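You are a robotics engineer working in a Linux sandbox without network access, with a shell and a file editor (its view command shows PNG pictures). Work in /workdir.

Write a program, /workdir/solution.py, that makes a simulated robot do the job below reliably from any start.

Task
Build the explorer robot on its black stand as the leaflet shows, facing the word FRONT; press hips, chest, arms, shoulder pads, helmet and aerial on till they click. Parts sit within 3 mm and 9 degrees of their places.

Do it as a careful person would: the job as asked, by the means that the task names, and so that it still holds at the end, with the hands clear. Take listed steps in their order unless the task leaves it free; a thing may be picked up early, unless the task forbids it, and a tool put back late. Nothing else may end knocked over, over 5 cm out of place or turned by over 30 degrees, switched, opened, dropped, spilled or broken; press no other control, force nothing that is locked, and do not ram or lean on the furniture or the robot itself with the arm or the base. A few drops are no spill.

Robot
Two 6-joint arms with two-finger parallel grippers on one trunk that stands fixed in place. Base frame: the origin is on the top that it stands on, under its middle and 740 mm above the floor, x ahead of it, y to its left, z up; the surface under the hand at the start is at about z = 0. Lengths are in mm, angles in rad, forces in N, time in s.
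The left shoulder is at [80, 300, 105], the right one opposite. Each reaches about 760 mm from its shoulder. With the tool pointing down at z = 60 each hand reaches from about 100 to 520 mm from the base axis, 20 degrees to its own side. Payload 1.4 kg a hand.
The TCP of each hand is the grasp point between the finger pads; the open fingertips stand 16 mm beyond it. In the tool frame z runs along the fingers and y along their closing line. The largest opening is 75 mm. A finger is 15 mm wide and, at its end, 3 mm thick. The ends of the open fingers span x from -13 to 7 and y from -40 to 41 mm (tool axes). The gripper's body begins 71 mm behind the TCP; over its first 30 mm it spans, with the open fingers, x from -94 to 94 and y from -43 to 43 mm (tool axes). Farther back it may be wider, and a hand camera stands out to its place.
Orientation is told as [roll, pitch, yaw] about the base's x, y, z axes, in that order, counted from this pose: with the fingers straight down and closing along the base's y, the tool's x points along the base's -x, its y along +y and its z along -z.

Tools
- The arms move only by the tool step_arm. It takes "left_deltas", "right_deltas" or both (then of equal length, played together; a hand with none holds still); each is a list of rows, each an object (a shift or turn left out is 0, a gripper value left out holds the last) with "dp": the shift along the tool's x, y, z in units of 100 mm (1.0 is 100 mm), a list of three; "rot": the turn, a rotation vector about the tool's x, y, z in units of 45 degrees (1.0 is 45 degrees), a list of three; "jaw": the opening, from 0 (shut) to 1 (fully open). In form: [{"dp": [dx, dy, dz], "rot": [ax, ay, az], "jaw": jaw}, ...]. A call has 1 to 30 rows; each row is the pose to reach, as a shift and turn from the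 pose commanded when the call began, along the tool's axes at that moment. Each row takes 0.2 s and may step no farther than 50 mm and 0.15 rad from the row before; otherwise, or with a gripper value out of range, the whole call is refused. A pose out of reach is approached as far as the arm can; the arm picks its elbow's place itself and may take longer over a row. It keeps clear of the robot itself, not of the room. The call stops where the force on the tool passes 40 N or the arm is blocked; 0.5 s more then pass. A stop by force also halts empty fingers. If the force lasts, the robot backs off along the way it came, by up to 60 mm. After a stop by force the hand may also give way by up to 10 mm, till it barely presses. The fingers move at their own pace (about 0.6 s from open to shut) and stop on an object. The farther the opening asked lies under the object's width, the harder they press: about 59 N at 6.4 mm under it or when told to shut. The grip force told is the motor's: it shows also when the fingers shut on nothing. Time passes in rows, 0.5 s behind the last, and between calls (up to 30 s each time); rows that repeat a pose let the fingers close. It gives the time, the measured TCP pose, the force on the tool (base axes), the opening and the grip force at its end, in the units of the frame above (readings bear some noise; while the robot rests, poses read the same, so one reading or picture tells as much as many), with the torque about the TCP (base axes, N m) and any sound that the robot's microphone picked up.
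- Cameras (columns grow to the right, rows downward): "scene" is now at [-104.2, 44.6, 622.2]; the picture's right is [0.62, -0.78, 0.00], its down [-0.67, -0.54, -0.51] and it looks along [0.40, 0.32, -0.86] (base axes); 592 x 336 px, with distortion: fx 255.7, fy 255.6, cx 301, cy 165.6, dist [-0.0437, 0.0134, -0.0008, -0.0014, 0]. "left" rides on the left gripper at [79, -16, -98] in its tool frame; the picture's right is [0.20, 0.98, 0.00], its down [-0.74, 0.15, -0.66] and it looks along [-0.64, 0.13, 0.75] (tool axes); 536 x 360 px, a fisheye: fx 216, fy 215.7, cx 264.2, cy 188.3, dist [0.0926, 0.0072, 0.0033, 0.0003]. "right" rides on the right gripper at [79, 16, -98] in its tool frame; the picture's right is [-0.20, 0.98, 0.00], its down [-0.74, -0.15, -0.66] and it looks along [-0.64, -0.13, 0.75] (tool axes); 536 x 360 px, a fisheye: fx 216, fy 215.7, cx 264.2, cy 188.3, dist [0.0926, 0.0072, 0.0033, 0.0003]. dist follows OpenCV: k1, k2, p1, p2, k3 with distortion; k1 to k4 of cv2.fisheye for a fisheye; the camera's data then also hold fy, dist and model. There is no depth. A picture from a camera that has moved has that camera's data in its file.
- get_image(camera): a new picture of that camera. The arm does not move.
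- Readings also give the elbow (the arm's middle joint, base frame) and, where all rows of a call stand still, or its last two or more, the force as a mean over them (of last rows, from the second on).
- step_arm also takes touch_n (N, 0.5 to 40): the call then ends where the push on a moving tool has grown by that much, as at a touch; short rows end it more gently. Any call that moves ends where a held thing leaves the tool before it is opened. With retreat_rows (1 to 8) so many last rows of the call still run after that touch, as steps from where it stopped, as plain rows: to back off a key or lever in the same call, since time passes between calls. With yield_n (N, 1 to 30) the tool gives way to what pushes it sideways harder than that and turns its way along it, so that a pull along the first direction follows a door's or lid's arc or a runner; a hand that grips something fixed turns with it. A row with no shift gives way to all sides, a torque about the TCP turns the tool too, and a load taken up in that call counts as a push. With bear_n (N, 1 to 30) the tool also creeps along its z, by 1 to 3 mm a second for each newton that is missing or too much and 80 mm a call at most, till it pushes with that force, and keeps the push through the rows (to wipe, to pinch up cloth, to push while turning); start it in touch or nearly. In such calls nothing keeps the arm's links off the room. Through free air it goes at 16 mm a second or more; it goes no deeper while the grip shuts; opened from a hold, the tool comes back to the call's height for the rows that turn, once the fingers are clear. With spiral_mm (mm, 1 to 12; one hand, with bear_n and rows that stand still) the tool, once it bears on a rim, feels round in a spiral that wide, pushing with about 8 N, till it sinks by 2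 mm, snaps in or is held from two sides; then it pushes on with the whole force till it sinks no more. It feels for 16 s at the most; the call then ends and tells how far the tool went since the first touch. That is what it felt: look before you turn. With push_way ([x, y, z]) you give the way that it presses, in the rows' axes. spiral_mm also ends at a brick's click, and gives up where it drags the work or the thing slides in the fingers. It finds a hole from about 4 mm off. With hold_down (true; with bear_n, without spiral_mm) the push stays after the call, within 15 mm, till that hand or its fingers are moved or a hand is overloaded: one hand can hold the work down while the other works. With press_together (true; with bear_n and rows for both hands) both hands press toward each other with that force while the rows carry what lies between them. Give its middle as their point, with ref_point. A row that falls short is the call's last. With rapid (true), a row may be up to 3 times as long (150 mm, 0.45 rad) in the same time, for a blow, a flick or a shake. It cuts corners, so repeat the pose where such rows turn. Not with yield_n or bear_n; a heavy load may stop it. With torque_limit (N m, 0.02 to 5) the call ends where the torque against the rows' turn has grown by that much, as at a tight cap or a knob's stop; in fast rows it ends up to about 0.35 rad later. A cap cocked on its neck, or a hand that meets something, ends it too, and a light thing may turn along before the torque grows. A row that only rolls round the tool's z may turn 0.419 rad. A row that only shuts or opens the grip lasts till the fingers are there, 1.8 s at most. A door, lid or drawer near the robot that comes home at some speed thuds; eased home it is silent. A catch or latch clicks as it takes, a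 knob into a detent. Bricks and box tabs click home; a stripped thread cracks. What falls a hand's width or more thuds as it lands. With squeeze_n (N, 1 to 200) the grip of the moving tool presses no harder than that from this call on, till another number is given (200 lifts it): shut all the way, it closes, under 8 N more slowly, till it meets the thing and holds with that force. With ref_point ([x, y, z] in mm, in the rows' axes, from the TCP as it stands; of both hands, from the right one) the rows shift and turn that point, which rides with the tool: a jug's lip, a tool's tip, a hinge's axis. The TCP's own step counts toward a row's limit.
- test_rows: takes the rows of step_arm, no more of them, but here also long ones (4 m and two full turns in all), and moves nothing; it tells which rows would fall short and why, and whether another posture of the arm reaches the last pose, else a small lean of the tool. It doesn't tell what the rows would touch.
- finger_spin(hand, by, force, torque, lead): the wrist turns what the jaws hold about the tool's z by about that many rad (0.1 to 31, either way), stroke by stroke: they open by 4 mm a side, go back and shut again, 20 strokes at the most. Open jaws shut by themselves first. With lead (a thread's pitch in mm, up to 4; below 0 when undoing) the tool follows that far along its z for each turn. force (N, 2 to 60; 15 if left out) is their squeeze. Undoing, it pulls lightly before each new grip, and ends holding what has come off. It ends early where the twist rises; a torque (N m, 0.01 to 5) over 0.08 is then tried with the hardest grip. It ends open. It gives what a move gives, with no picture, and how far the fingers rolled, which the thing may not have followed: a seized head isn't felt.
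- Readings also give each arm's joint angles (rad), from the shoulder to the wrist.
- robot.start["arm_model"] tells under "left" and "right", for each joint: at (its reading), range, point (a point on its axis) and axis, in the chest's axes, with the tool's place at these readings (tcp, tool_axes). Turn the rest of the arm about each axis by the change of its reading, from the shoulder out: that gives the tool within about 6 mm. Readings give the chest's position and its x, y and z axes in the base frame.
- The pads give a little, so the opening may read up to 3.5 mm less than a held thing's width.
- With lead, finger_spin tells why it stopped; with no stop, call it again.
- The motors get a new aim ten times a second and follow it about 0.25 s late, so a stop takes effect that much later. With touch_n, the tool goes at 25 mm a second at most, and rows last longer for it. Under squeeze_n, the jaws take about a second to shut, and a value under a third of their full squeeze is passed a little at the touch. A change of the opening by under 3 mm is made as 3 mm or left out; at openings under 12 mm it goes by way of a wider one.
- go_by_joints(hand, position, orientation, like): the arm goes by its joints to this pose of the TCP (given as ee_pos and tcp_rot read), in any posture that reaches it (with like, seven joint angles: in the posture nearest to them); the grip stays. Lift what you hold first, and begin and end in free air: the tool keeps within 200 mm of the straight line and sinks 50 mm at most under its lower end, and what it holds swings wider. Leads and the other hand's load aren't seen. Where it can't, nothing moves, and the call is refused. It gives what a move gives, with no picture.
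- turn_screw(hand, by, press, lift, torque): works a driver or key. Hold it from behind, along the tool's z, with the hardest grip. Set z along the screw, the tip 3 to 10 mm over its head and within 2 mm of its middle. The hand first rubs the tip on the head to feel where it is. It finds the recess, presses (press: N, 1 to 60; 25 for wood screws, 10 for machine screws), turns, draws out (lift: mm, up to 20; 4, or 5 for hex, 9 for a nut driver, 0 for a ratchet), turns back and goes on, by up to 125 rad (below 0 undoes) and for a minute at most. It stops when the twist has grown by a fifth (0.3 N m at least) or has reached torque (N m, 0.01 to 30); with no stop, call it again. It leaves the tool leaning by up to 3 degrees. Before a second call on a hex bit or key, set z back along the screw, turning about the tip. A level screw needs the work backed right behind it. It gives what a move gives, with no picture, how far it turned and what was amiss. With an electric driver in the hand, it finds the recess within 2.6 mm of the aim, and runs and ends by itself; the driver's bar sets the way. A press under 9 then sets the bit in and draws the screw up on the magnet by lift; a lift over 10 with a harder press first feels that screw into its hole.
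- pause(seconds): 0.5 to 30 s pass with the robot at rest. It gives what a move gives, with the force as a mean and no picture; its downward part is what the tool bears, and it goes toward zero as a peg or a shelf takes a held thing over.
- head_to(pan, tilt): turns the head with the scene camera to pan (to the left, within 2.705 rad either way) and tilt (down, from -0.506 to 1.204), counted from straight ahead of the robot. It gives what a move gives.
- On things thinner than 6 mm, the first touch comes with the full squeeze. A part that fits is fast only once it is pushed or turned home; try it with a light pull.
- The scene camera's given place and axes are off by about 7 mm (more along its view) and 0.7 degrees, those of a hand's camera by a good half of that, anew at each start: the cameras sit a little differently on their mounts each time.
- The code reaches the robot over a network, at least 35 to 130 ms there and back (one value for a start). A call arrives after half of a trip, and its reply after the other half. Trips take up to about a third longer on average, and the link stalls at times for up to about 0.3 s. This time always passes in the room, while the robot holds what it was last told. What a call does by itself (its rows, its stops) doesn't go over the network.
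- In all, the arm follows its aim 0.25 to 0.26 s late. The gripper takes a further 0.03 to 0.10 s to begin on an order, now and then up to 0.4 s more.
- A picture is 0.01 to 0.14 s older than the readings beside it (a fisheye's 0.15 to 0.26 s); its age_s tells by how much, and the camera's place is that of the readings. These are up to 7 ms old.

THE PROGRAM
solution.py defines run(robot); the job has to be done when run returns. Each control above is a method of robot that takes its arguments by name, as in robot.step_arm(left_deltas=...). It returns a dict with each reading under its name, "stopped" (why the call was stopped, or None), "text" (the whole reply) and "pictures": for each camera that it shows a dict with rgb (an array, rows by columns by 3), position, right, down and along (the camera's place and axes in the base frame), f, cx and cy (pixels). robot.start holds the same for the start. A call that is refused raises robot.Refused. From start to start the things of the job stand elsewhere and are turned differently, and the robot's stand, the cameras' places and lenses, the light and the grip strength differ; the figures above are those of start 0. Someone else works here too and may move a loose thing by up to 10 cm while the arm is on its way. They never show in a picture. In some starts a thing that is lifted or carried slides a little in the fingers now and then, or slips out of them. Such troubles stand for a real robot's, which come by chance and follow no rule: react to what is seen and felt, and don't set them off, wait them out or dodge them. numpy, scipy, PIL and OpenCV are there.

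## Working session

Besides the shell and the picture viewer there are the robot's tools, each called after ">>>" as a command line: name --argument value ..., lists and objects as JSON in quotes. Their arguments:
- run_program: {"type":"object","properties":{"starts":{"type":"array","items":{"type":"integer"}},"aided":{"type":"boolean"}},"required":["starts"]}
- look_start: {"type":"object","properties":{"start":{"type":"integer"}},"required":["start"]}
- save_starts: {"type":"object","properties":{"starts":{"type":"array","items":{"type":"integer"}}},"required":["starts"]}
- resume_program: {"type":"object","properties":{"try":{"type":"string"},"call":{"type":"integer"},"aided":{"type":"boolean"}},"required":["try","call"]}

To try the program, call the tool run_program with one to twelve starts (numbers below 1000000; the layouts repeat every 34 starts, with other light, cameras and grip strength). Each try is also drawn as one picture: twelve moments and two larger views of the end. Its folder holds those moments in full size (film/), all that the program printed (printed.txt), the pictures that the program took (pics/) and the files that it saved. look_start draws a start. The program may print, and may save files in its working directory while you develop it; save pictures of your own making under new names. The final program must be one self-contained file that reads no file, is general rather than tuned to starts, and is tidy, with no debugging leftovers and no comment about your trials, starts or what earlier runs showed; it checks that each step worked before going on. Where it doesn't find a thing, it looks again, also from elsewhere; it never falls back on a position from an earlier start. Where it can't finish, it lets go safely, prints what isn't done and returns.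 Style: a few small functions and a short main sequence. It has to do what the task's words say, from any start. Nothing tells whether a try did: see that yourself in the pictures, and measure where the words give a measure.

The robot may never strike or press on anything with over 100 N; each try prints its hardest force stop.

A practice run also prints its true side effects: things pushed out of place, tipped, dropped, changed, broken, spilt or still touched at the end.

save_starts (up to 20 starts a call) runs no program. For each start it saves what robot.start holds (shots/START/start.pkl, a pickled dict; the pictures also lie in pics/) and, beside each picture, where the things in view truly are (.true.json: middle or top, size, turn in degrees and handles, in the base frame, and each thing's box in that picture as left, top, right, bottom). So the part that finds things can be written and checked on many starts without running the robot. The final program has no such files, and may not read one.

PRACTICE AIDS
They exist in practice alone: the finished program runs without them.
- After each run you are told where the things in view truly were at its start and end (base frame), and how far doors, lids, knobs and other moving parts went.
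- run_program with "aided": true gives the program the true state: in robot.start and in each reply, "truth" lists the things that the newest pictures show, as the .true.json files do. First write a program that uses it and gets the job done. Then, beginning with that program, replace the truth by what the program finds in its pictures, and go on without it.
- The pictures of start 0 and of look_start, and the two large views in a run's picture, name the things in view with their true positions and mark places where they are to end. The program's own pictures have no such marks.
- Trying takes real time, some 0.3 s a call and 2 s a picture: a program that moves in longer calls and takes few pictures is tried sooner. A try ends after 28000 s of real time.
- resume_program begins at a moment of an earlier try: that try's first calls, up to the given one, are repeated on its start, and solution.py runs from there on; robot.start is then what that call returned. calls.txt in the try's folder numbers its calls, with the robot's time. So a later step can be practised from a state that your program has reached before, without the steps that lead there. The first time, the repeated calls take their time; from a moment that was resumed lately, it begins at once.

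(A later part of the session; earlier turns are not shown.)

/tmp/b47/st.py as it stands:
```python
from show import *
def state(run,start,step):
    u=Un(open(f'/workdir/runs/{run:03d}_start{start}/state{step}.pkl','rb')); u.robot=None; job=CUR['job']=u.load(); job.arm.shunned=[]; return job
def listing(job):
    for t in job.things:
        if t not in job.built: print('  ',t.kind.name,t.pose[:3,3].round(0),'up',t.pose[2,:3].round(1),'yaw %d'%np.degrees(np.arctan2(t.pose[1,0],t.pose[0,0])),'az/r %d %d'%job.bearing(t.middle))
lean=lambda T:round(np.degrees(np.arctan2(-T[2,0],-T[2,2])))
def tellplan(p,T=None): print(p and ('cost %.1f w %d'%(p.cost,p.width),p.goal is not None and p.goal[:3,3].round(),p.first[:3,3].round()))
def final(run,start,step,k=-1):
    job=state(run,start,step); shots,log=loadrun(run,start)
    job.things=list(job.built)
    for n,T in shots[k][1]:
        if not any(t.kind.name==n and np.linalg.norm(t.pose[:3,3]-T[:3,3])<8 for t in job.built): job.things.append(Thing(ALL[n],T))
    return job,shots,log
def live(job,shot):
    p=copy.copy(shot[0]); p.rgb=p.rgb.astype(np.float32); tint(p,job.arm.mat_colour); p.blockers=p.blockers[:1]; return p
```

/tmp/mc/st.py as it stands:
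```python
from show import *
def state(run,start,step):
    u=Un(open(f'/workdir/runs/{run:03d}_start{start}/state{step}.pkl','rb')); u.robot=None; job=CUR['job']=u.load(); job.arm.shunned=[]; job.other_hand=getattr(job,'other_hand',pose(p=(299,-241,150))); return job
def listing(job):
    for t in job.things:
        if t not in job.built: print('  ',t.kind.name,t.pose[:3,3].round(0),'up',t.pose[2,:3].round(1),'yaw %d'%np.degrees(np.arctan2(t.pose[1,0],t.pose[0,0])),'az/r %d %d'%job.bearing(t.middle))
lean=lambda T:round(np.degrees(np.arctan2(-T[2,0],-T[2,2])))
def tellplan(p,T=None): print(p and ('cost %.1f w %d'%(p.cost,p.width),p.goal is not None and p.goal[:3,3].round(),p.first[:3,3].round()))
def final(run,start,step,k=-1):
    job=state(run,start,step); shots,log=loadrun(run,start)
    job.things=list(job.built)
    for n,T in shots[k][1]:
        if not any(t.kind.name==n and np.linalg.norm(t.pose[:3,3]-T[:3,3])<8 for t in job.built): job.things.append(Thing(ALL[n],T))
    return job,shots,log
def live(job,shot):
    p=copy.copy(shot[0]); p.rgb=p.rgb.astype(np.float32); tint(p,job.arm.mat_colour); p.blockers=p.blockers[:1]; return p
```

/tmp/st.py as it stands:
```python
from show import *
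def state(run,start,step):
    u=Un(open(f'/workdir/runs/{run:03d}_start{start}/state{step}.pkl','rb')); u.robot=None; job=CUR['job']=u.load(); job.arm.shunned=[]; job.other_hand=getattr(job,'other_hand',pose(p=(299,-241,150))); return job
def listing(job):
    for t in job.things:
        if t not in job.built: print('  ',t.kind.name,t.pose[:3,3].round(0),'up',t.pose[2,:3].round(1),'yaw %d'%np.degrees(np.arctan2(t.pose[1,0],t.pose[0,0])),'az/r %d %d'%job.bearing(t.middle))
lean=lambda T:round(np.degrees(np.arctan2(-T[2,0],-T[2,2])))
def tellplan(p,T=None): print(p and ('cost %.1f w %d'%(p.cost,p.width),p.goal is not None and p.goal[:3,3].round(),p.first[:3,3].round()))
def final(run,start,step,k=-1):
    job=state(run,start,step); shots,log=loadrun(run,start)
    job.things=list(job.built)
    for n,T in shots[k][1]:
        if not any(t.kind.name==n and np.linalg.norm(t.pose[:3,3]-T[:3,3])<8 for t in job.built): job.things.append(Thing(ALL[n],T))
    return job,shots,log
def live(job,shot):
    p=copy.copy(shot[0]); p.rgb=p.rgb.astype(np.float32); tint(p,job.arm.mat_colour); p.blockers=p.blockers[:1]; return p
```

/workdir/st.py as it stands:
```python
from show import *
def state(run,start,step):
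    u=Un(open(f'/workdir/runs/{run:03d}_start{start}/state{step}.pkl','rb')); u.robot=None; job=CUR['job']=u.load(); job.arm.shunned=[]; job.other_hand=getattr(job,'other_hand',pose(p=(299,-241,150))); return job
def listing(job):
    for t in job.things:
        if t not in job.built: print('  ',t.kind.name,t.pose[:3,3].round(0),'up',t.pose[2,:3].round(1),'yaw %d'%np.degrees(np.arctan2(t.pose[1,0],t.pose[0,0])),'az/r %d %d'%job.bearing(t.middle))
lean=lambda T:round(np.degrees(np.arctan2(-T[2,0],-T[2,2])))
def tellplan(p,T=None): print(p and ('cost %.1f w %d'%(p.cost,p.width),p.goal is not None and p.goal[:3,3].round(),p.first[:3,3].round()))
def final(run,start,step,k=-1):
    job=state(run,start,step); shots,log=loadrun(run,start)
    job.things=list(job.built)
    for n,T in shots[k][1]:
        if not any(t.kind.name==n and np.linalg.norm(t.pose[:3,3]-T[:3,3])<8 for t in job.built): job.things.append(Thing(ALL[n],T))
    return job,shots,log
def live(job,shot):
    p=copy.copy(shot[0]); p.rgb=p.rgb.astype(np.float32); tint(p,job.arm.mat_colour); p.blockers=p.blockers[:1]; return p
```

>>> run_program --starts '[759660,431009,794999,752424,796476,279104]'

```text
start 759660: the program ran to its end; ended at 2076 s after 907 calls; force stops 0; side effects: none; picture: runs/070_start759660/film.png
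truly, at the start (base frame, mm): purple boot middle [447.0, 455.0, 8.0], turned -130.0 degrees; white shin middle [419.0, 361.0, 22.0], turned -130.0 degrees; grey thigh middle [522.0, 186.0, 18.0], turned -137.0 degrees; purple boot middle [225.0, 273.0, 8.0], turned -119.0 degrees; white shin middle [323.0, 323.0, 22.0], turned -130.0 degrees; grey thigh middle [400.0, 65.0, 18.0], turned -118.0 degrees; black waist middle [524.0, 458.0, 8.0], turned -170.0 degrees; blue air tank middle [304.0, 83.0, 23.0], turned -108.0 degrees; blue air tank middle [306.0, -15.0, 23.0], turned -148.0 degrees; grey backpack middle [339.0, 138.0, 11.0], turned -149.0 degrees; flag middle [236.0, -78.0, 47.0], turned -135.0 degrees; yellow lantern middle [202.0, -21.0, 33.0], turned -135.0 degrees; white hip block middle [398.0, 511.0, 25.0], turned -102.0 degrees; purple chest middle [665.0, 343.0, 29.0], turned -136.0 degrees; white arm middle [610.0, 545.0, 38.0], turned -121.0 degrees; white arm middle [143.0, 232.0, 38.0], turned -111.0 degrees
truly, at the end (base frame, mm): purple boot middle [441.0, 268.0, 24.0], turned -135.0 degrees; white shin middle [416.0, 234.0, 54.0], turned -134.0 degrees; grey thigh middle [417.0, 233.0, 94.0], turned 135.0 degrees; purple boot middle [412.0, 238.0, 24.0], turned -135.0 degrees; white shin middle [445.0, 264.0, 54.0], turned -135.0 degrees; grey thigh middle [446.0, 262.0, 94.0], turned -135.0 degrees; black waist middle [432.0, 248.0, 140.0], turned -134.0 degrees; blue air tank middle [442.0, 212.0, 190.0], turned -120.0 degrees; flag middle [428.0, 309.0, 164.0], turned -137.0 degrees; yellow lantern middle [360.0, 238.0, 149.0], turned -76.0 degrees; white hip block middle [430.0, 249.0, 137.0], turned -135.0 degrees; purple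 chest middle [440.0, 240.0, 178.0], turned -134.0 degrees; white arm middle [451.0, 298.0, 154.0], turned -134.0 degrees; white arm middle [382.0, 227.0, 154.0], turned -135.0 degrees; orange shoulder pad middle [404.0, 220.0, 200.0], turned -135.0 degrees; orange shoulder pad middle [459.0, 276.0, 200.0], turned 45.0 degrees
step 7: a straight move is out of reach
step 7: the chest is not where it was
step 11: the left arm does not find its place
the explorer robot is built

start 431009: the program ran to its end; ended at 1505 s after 699 calls; force stops 0; side effects: none; picture: runs/070_start431009/film.png
truly, at the start (base frame, mm): purple boot middle [458.0, 392.0, 8.0], turned -150.0 degrees; white shin middle [387.0, 345.0, 22.0], turned -94.0 degrees; grey thigh middle [567.0, 348.0, 18.0], turned -143.0 degrees; purple boot middle [276.0, 237.0, 8.0], turned -165.0 degrees; white shin middle [306.0, 157.0, 22.0], turned -144.0 degrees; grey thigh middle [347.0, 185.0, 18.0], turned -138.0 degrees; black waist middle [587.0, 412.0, 8.0], turned -164.0 degrees; blue air tank middle [415.0, 105.0, 23.0], turned -134.0 degrees; blue air tank middle [278.0, -26.0, 23.0], turned -138.0 degrees; grey backpack middle [235.0, 102.0, 11.0], turned -104.0 degrees; flag middle [236.0, -78.0, 47.0], turned -135.0 degrees; yellow lantern middle [202.0, -21.0, 33.0], turned -135.0 degrees; white hip block middle [491.0, 488.0, 25.0], turned -128.0 degrees; purple chest middle [702.0, 279.0, 29.0], turned -128.0 degrees; white arm middle [673.0, 434.0, 38.0], turned -164.0 degrees; white arm middle [141.0, 84.0, 38.0], turned -129.0 degrees
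truly, at the end (base frame, mm): purple boot middle [440.0, 269.0, 24.0], turned -133.0 degrees; white shin middle [445.0, 265.0, 54.0], turned -133.0 degrees; grey thigh middle [417.0, 233.0, 94.0], turned -134.0 degrees; purple boot middle [411.0, 239.0, 24.0], turned -133.0 degrees; white shin middle [416.0, 234.0, 54.0], turned -134.0 degrees; grey thigh middle [446.0, 264.0, 94.0], turned -134.0 degrees; black waist middle [431.0, 249.0, 140.0], turned -134.0 degrees; blue air tank middle [440.0, 213.0, 189.0], turned -103.0 degrees; grey backpack middle [454.0, 226.0, 171.0], turned -137.0 degrees; flag middle [429.0, 310.0, 164.0], turned -136.0 degrees; white hip block middle [429.0, 250.0, 137.0], turned -134.0 degrees; purple chest middle [439.0, 240.0, 177.0], turned -135.0 degrees; white arm middle [450.0, 299.0, 154.0], turned -135.0 degrees; white arm middle [381.0, 228.0, 154.0], turned -135.0 degrees; orange shoulder pad middle [458.0, 276.0, 200.0], turned -136.0 degrees; orange shoulder pad middle [404.0, 221.0, 200.0], turned 44.0 degrees
the explorer robot is built

start 794999: the program ran to its end; ended at 1678 s after 642 calls; force stops 0; side effects: none; picture: runs/070_start794999/film.png
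truly, at the start (base frame, mm): purple boot middle [497.0, 439.0, 8.0], turned -153.0 degrees; white shin middle [394.0, 355.0, 22.0], turned -138.0 degrees; grey thigh middle [546.0, 275.0, 18.0], turned -130.0 degrees; purple boot middle [259.0, 311.0, 8.0], turned -138.0 degrees; white shin middle [344.0, 148.0, 22.0], turned -154.0 degrees; grey thigh middle [302.0, 111.0, 18.0], turned -103.0 degrees; black waist middle [480.0, 375.0, 8.0], turned -148.0 degrees; blue air tank middle [257.0, 79.0, 23.0], turned -102.0 degrees; blue air tank middle [365.0, 60.0, 23.0], turned -115.0 degrees; grey backpack middle [241.0, 147.0, 11.0], turned -125.0 degrees; flag middle [236.0, -78.0, 47.0], turned -135.0 degrees; yellow lantern middle [202.0, -21.0, 33.0], turned -135.0 degrees; white hip block middle [546.0, 501.0, 25.0], turned -154.0 degrees; purple chest middle [705.0, 256.0, 29.0], turned -171.0 degrees; white arm middle [647.0, 372.0, 38.0], turned -165.0 degrees; white arm middle [112.0, 66.0, 38.0], turned -125.0 degrees
truly, at the end (base frame, mm): purple boot middle [441.0, 268.0, 24.0], turned -135.0 degrees; white shin middle [445.0, 264.0, 54.0], turned -135.0 degrees; purple boot middle [411.0, 239.0, 24.0], turned -135.0 degrees; grey thigh middle [446.0, 263.0, 94.0], turned -135.0 degrees; black waist middle [431.0, 248.0, 140.0], turned -135.0 degrees; blue air tank middle [257.0, 79.0, 23.0], turned -102.0 degrees; blue air tank middle [365.0, 60.0, 23.0], turned -115.0 degrees; grey backpack middle [241.0, 147.0, 11.0], turned -125.0 degrees; flag middle [236.0, -78.0, 47.0], turned -135.0 degrees; yellow lantern middle [202.0, -21.0, 33.0], turned -135.0 degrees; white hip block middle [430.0, 249.0, 137.0], turned -135.0 degrees; purple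 chest middle [976.0, 323.0, 14.0], turned -129.0 degrees; white arm middle [647.0, 372.0, 38.0], turned -165.0 degrees; white arm middle [112.0, 66.0, 38.0], turned -125.0 degrees; orange shoulder pad middle [209.0, 231.0, 8.0], turned -170.0 degrees; orange shoulder pad middle [230.0, 277.0, 8.0], turned -135.0 degrees
step 3: the shin is not where it was
step 6: the thigh is not home
step 9: stopped in row 10 (left hand): the held thing left the tool; the commanded pose is now the measured one
step 9: no chest is to be seen
step 9: no chest is to be seen
step 9: no chest is to be seen
step 9: no chest is to be seen
step 9: no chest is to be seen
step 9: no chest is to be seen
step 9: no chest is to be seen
step 9: no chest is to be seen
step 9: no chest is to be seen
step 9: no chest is to be seen
step 9: no chest is to be seen
not mounted: chest, right arm, left arm, shoulder pad, shoulder pad, backpack, tank, tank, helmet, aerial, lantern, flag

start 752424: the program ran to its end; ended at 3046 s after 1200 calls; force stops 0; side effects: none; picture: runs/070_start752424/film.png
truly, at the start (base frame, mm): purple boot middle [521.0, 331.0, 8.0], turned -143.0 degrees; white shin middle [388.0, 373.0, 22.0], turned -130.0 degrees; grey thigh middle [575.0, 347.0, 18.0], turned -153.0 degrees; purple boot middle [320.0, 350.0, 8.0], turned -124.0 degrees; white shin middle [329.0, 146.0, 22.0], turned -157.0 degrees; grey thigh middle [386.0, 111.0, 18.0], turned -131.0 degrees; blue air tank middle [357.0, 183.0, 23.0], turned -121.0 degrees; blue air tank middle [287.0, 79.0, 23.0], turned -117.0 degrees; grey backpack middle [231.0, 96.0, 11.0], turned -136.0 degrees; flag middle [236.0, -78.0, 47.0], turned -135.0 degrees; yellow lantern middle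 [202.0, -21.0, 33.0], turned -135.0 degrees; white hip block middle [497.0, 503.0, 25.0], turned -110.0 degrees; purple chest middle [697.0, 285.0, 29.0], turned -139.0 degrees; white arm middle [641.0, 477.0, 38.0], turned -131.0 degrees; white arm middle [121.0, 82.0, 38.0], turned -120.0 degrees; orange shoulder pad middle [315.0, 270.0, 8.0], turned -127.0 degrees
truly, at the end (base frame, mm): purple boot middle [407.0, 222.0, 24.0], turned -140.0 degrees; white shin middle [411.0, 217.0, 54.0], turned -141.0 degrees; purple boot middle [375.0, 196.0, 24.0], turned -140.0 degrees; white shin middle [379.0, 190.0, 54.0], turned -140.0 degrees; grey thigh middle [412.0, 216.0, 94.0], turned -141.0 degrees; black waist middle [396.0, 202.0, 140.0], turned -141.0 degrees; blue air tank middle [530.0, 226.0, 8.0], turned -150.0 degrees; blue air tank middle [528.0, 257.0, 8.0], turned 43.0 degrees; grey backpack middle [265.0, 87.0, 12.0], turned -138.0 degrees; flag middle [236.0, -78.0, 47.0], turned -135.0 degrees; yellow lantern middle [202.0, -21.0, 33.0], turned -135.0 degrees; white hip block middle [395.0, 204.0, 137.0], turned -141.0 degrees; purple chest middle [404.0, 194.0, 178.0], turned -141.0 degrees; white arm middle [421.0, 250.0, 154.0], turned -140.0 degrees; white arm middle [344.0, 188.0, 154.0], turned -141.0 degrees; orange shoulder pad middle [366.0, 178.0, 200.0], turned 39.0 degrees
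step 7: the helmet does not stand where it was put
step 15: the grip on the tank is wrong
step 15: the tank is not home
step 15: the tank or a part near it is not where it was
step 15: the tank is not home
step 15: the tank is not home
step 15: the tank is not home
step 15: a straight move is out of reach
step 15: a straight move is out of reach
step 15: the tank is not home
step 15: the tank or a part near it is not where it was
step 15: the tank is not home
step 15: the tank is not home
not mounted: tank, tank, helmet, aerial, lantern, flag

start 796476: the program ran to its end; ended at 1487 s after 660 calls; force stops 0; side effects: none; picture: runs/070_start796476/film.png
truly, at the start (base frame, mm): purple boot middle [478.0, 363.0, 8.0], turned -111.0 degrees; white shin middle [375.0, 340.0, 22.0], turned -126.0 degrees; grey thigh middle [579.0, 320.0, 18.0], turned -119.0 degrees; purple boot middle [255.0, 226.0, 8.0], turned -131.0 degrees; white shin middle [330.0, 153.0, 22.0], turned -168.0 degrees; grey thigh middle [391.0, 115.0, 18.0], turned -120.0 degrees; black waist middle [438.0, 417.0, 8.0], turned -153.0 degrees; blue air tank middle [342.0, 38.0, 23.0], turned -143.0 degrees; blue air tank middle [188.0, 33.0, 23.0], turned -151.0 degrees; grey backpack middle [265.0, 93.0, 11.0], turned -111.0 degrees; flag middle [236.0, -78.0, 47.0], turned -135.0 degrees; yellow lantern middle [202.0, -21.0, 33.0], turned -135.0 degrees; white hip block middle [393.0, 478.0, 25.0], turned -140.0 degrees; purple chest middle [638.0, 376.0, 29.0], turned -133.0 degrees; white arm middle [589.0, 568.0, 38.0], turned -137.0 degrees; white arm middle [128.0, 70.0, 38.0], turned -99.0 degrees
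truly, at the end (base frame, mm): purple boot middle [441.0, 268.0, 24.0], turned -135.0 degrees; white shin middle [445.0, 263.0, 54.0], turned -135.0 degrees; grey thigh middle [417.0, 232.0, 94.0], turned 135.0 degrees; purple boot middle [411.0, 238.0, 24.0], turned -136.0 degrees; white shin middle [416.0, 234.0, 54.0], turned -135.0 degrees; grey thigh middle [446.0, 262.0, 94.0], turned -135.0 degrees; black waist middle [432.0, 247.0, 140.0], turned -135.0 degrees; blue air tank middle [441.0, 212.0, 190.0], turned -98.0 degrees; flag middle [431.0, 309.0, 165.0], turned -133.0 degrees; yellow lantern middle [359.0, 238.0, 149.0], turned -72.0 degrees; white hip block middle [430.0, 249.0, 137.0], turned -135.0 degrees; purple chest middle [440.0, 239.0, 178.0], turned -135.0 degrees; white arm middle [451.0, 298.0, 154.0], turned -135.0 degrees; white arm middle [381.0, 228.0, 154.0], turned -135.0 degrees; orange shoulder pad middle [459.0, 275.0, 200.0], turned -136.0 degrees; orange shoulder pad middle [404.0, 220.0, 200.0], turned -135.0 degrees
step 1: the boot is not where it was
step 13: stopped in row 4 (left hand): the held thing left the tool; the commanded pose is now the measured one
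the explorer robot is built

start 279104: the program ran to its end; ended at 2182 s after 1016 calls; force stops 0; side effects: none; picture: runs/070_start279104/film.png
truly, at the start (base frame, mm): purple boot middle [447.0, 455.0, 8.0], turned -130.0 degrees; white shin middle [419.0, 361.0, 22.0], turned -130.0 degrees; grey thigh middle [522.0, 186.0, 18.0], turned -137.0 degrees; purple boot middle [225.0, 273.0, 8.0], turned -119.0 degrees; white shin middle [323.0, 323.0, 22.0], turned -130.0 degrees; grey thigh middle [400.0, 65.0, 18.0], turned -118.0 degrees; black waist middle [524.0, 458.0, 8.0], turned -170.0 degrees; blue air tank middle [304.0, 83.0, 23.0], turned -108.0 degrees; blue air tank middle [306.0, -15.0, 23.0], turned -148.0 degrees; grey backpack middle [339.0, 138.0, 11.0], turned -149.0 degrees; flag middle [236.0, -78.0, 47.0], turned -135.0 degrees; yellow lantern middle [202.0, -21.0, 33.0], turned -135.0 degrees; white hip block middle [398.0, 511.0, 25.0], turned -102.0 degrees; purple chest middle [665.0, 343.0, 29.0], turned -136.0 degrees; white arm middle [610.0, 545.0, 38.0], turned -121.0 degrees; white arm middle [143.0, 232.0, 38.0], turned -111.0 degrees
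truly, at the end (base frame, mm): purple boot middle [450.0, 265.0, 24.0], turned -139.0 degrees; white shin middle [422.0, 233.0, 54.0], turned -139.0 degrees; grey thigh middle [423.0, 232.0, 94.0], turned 131.0 degrees; purple boot middle [418.0, 238.0, 24.0], turned -139.0 degrees; white shin middle [454.0, 261.0, 54.0], turned -140.0 degrees; grey thigh middle [455.0, 259.0, 94.0], turned -139.0 degrees; black waist middle [439.0, 246.0, 140.0], turned -139.0 degrees; blue air tank middle [446.0, 210.0, 190.0], turned -137.0 degrees; flag middle [442.0, 306.0, 164.0], turned -135.0 degrees; yellow lantern middle [366.0, 241.0, 149.0], turned -67.0 degrees; white hip block middle [438.0, 247.0, 137.0], turned -140.0 degrees; purple chest middle [447.0, 237.0, 178.0], turned -139.0 degrees; white arm middle [462.0, 295.0, 154.0], turned -139.0 degrees; white arm middle [388.0, 229.0, 154.0], turned -139.0 degrees; orange shoulder pad middle [410.0, 220.0, 200.0], turned -140.0 degrees; orange shoulder pad middle [469.0, 271.0, 200.0], turned 41.0 degrees
step 4: stopped in row 6 (left hand): the held thing left the tool; the commanded pose is now the measured one
step 4: stopped in row 26 (left hand): the held thing left the tool; the commanded pose is now the measured one
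step 7: a straight move is out of reach
step 11: the left arm is not where it was
step 11: the left arm does not find its place
the explorer robot is built
```

```bash
cd /workdir; pkill -f t216.py; cat /tmp/mc0.txt | tail -30; ls; wc -l *.py | tail -1; ls runs 2>/dev/null | tail
```

```text
11 OK   10 left arm [  31. -222.] [-1. -0. -0.] ['move 1', 'move 12', 'move 1', 'mount 8'] 23s
12 OK   16 helmet [-100.    6.] [ 0.   0.9 -0.5] ['drag 20', 'move 17', 'move 6', 'move 10', 'mount 3'] 27s
13 OK   18 lantern [-64.  89.] [-0.8  0.6  0.1] ['drag 20', 'drag 13', 'mount 14'] 42s
14 OK   10 left arm [-62.  75.] [-1. -0. -0.] ['move 1', 'move 25', 'mount 10'] 20s
15 FAIL 19 flag [182. -78.] [ 1.   0.2 -0. ] ['drag 5', 'drag 5', 'drag 1', 'drag 0', 'drag 0', 'drag 0', 'drag 2', 'drag 3', '!e brought to its place', 'drag 1', 'drag 2', 'drag 0', 'drag 2', 'drag 0', 'drag 2', 'drag 0', 'drag 1', '!e brought to its place', 'drag 3', 'drag 1', 'drag 0', '!no way with it', '!no way with it'] 711s
16 OK   16 helmet [-168.   11.] [ 0.8  0.  -0.6] ['move 7', 'mount 15'] 8s
17 OK   17 aerial [138.  60.] [-0.  0. -1.] ['move 14', 'mount 7'] 9s
18 OK   18 lantern [ 8. 66.] [-0.8  0.6  0.1] ['mount 14'] 20s
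19 FAIL 16 helmet [ 0. 88.] [-0.5 -0.5 -0.6] ['nudge', 'drag 9', 'drag 0', 'drag 0', 'drag 0', 'drag 0', 'drag 0', 'drag 0', '!e brought to its place', 'drag 0', 'drag 0', 'drag 1', 'drag 1', 'drag 1', 'drag 1', 'drag 0', 'drag 2', '!e brought to its place', 'drag 0', 'drag 1', 'drag 1', 'drag 0', 'drag 1', 'drag 1', 'drag 1', 'drag 0', '!e brought to its place', 'drag 1', 'drag 1', 'drag 4', 'drag 0', 'drag 4', 'drag 1', 'drag 0', 'drag 1', '!e brought to its place'] 209s
20 OK   18 lantern [-135.   81.] [-0.  0. -1.] ['move 29', 'mount 10'] 22s
21 OK   12 shoulder pad [  17. -262.] [ 0. -1.  0.] ['move 3', 'move 19', 'mount 6'] 15s
22 OK   17 aerial [145. -37.] [0. 1. 0.] ['drag 6', 'move 18', 'move 24', 'mount 10'] 34s
23 OK   9 right arm [-106. -104.] [ 1. -0. -0.] ['move 1', 'move 12', 'mount 5'] 12s
24 OK   13 backpack [107. -73.] [-0.  0. -1.] ['move 28', 'move 17', 'mount 6'] 28s
25 OK   15 tank [-158.    8.] [-0.8  0.6  0. ] ['move 8', 'move 21', 'mount 1'] 21s
26 OK   18 lantern [-211.  -37.] [-0.  0. -1.] ['move 29', 'mount 10'] 9s
27 OK   9 right arm [136. -16.] [ 1. -0. -0.] ['drag 1', 'move 0', 'move 12', 'mount 5'] 29s
28 OK   16 helmet [-65.  88.] [0. 1. 0.] ['nudge', '!no way to pinch', '!no way to pinch', 'drag 12', 'drag 8', 'move 2', 'drag 1', 'move 3', 'move 10', 'mount 3'] 100s
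29 FAIL 19 flag [89. 24.] [-0.1  1.   0. ] ['!e brought to its place'] 7s
30 OK   10 left arm [-212.  -57.] [0. 0. 1.] ['move 1', 'mount 8'] 13s
31 OK   16 helmet [ -46. -227.] [1. 0. 0.] ['move 1', 'mount 16'] 6s
32 OK   18 lantern [  46. -277.] [-0.8  0.6  0.1] ['move 9', 'mount 10'] 6s
33 OK   18 lantern [ 32. 108.] [-0.8  0.6  0.1] ['move 12', 'mount 10'] 8s
34 OK   9 right arm [-53. -88.] [ 0.   0.8 -0.6] ['move 16', 'mount 7'] 11s
35 OK   10 left arm [-184.   45.] [1.  0.  0.2] ['move 1', 'mount 13'] 7s
36 OK   13 backpack [-76. -53.] [-1.  0.  0.] ['move 21', 'move 16', 'mount 5'] 28s
37 OK   11 shoulder pad [  54. -144.] [ 0. -1.  0.] ['move 20', 'mount 4'] 23s
38 FAIL 12 shoulder pad [-77.  40.] [-1.  0.  0.] ['!e brought to its place'] 14s
39 FAIL 19 flag [ 9. 94.] [ 1.   0.2 -0. ] ['!e brought to its place'] 8s
40 OK   16 helmet [  -1. -132.] [ 0.5  0.5 -0.6] ['move 13', 'move 2', 'mount 16'] 22s
__pycache__
arm.py
base.py
bench.py
body2.pkl
bodypts.pkl
build.py
calib.py
cam.py
colours.pkl
dev.py
devrun.py
devsol.py
dry0.pkl
dry1.pkl
dry2.pkl
dry3.pkl
dry4.pkl
dry5.pkl
dry6.pkl
dry7.pkl
dryall.sh
dshow.sh
e1.py
e2.py
e3.py
e4.py
e5.py
e6.py
ed.py
exp.py
ffit.py
fit.py
g6.pkl
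idx.py
job.py
job_021.py
job_047.py
job_old.py
kin.py
kin0.py
kin_old.py
lg.py
look.py
m_aerial.pkl
m_backpack.pkl
m_boot.pkl
m_chest.pkl
m_finger.pkl
m_flag.pkl
m_helmet.pkl
m_hip.pkl
m_lantern.pkl
m_larm.pkl
m_pad.pkl
m_rack.pkl
m_rarm.pkl
m_shin.pkl
m_stand.pkl
m_tank.pkl
m_thigh.pkl
m_waist.pkl
mfit.py
mods.py
mont.py
off.py
parts.py
pics
plan.py
planner.py
planner_old.py
posed_006_start1.pkl
posed_012_start0.pkl
posed_012_start2.pkl
pr.sh
pv.py
replay.py
rp.py
runs
scene.py
shapes.py
shots
show.py
sm.sh
snd.py
solution.py
st.py
start0
sv0.pkl
sv1.pkl
sv2.pkl
sv3.pkl
sv4.pkl
sv5.pkl
sv6.pkl
sv7.pkl
t1.py
t10.py
t100.py
t101.py
t102.py
t103.py
t104.py
t105.py
t106.py
t107.py
t108.py
t109.py
t11.py
t110.sh
t111.py
t112.py
t113.py
t114.py
t115.py
t116.py
t117.py
t118.py
t119.py
t12.py
t120.py
t121.py
t122.py
t123.py
t124.py
t125.py
t126.py
t127.py
t128.py
t129.py
t13.py
t14.py
t15.py
t16.py
t2.py
t20.py
t200.py
t201.py
t202.py
t203.py
t204.py
t205.py
t206.py
t207.py
t208.py
t209.py
t21.py
t210.py
t211.py
t212.py
t213.py
t214.py
t215.py
t216.py
t22.py
t23.py
t24.py
t25.py
t26.py
t27.py
t28.py
t29.py
t3.py
t30.py
t31.py
t32.py
t33.py
t34.py
t35.py
t36.py
t37.py
t38.py
t39.py
t4.py
t40.py
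t41.py
t42.py
t43.py
t44.py
t45.py
t46.py
t47.py
t48.py
t49.py
t5.py
t50.py
t51.py
t52.py
t53.py
t54.py
t55.py
t56.py
t57.py
t58.py
t59.py
t6.py
t60.py
t61.py
t62.py
t63.py
t64.py
t65.py
t66.py
t67.py
t68.py
t69.py
t7.py
t70.py
t71.py
t72.py
t73.py
t74.py
t75.py
t76.py
t77.py
t78.py
t79.py
t8.py
t80.py
t81.py
t82.py
t83.py
t84.py
t85.py
t86.py
t87.py
t88.py
t9.py
t90.py
t91.py
t92.py
t93.py
t94.py
t95.py
t96.py
t97.py
t98.py
t99.py
tidy1.py
tidy2.py
tidy3.py
tidy4.py
tidy5.py
top.py
util.py
v
why.py
zoom.py
zoom2.py
 10652 total
067_start764640
067_start931399
068_start210926
069_start210926
070_start279104
070_start431009
070_start752424
070_start759660
070_start794999
070_start796476
```

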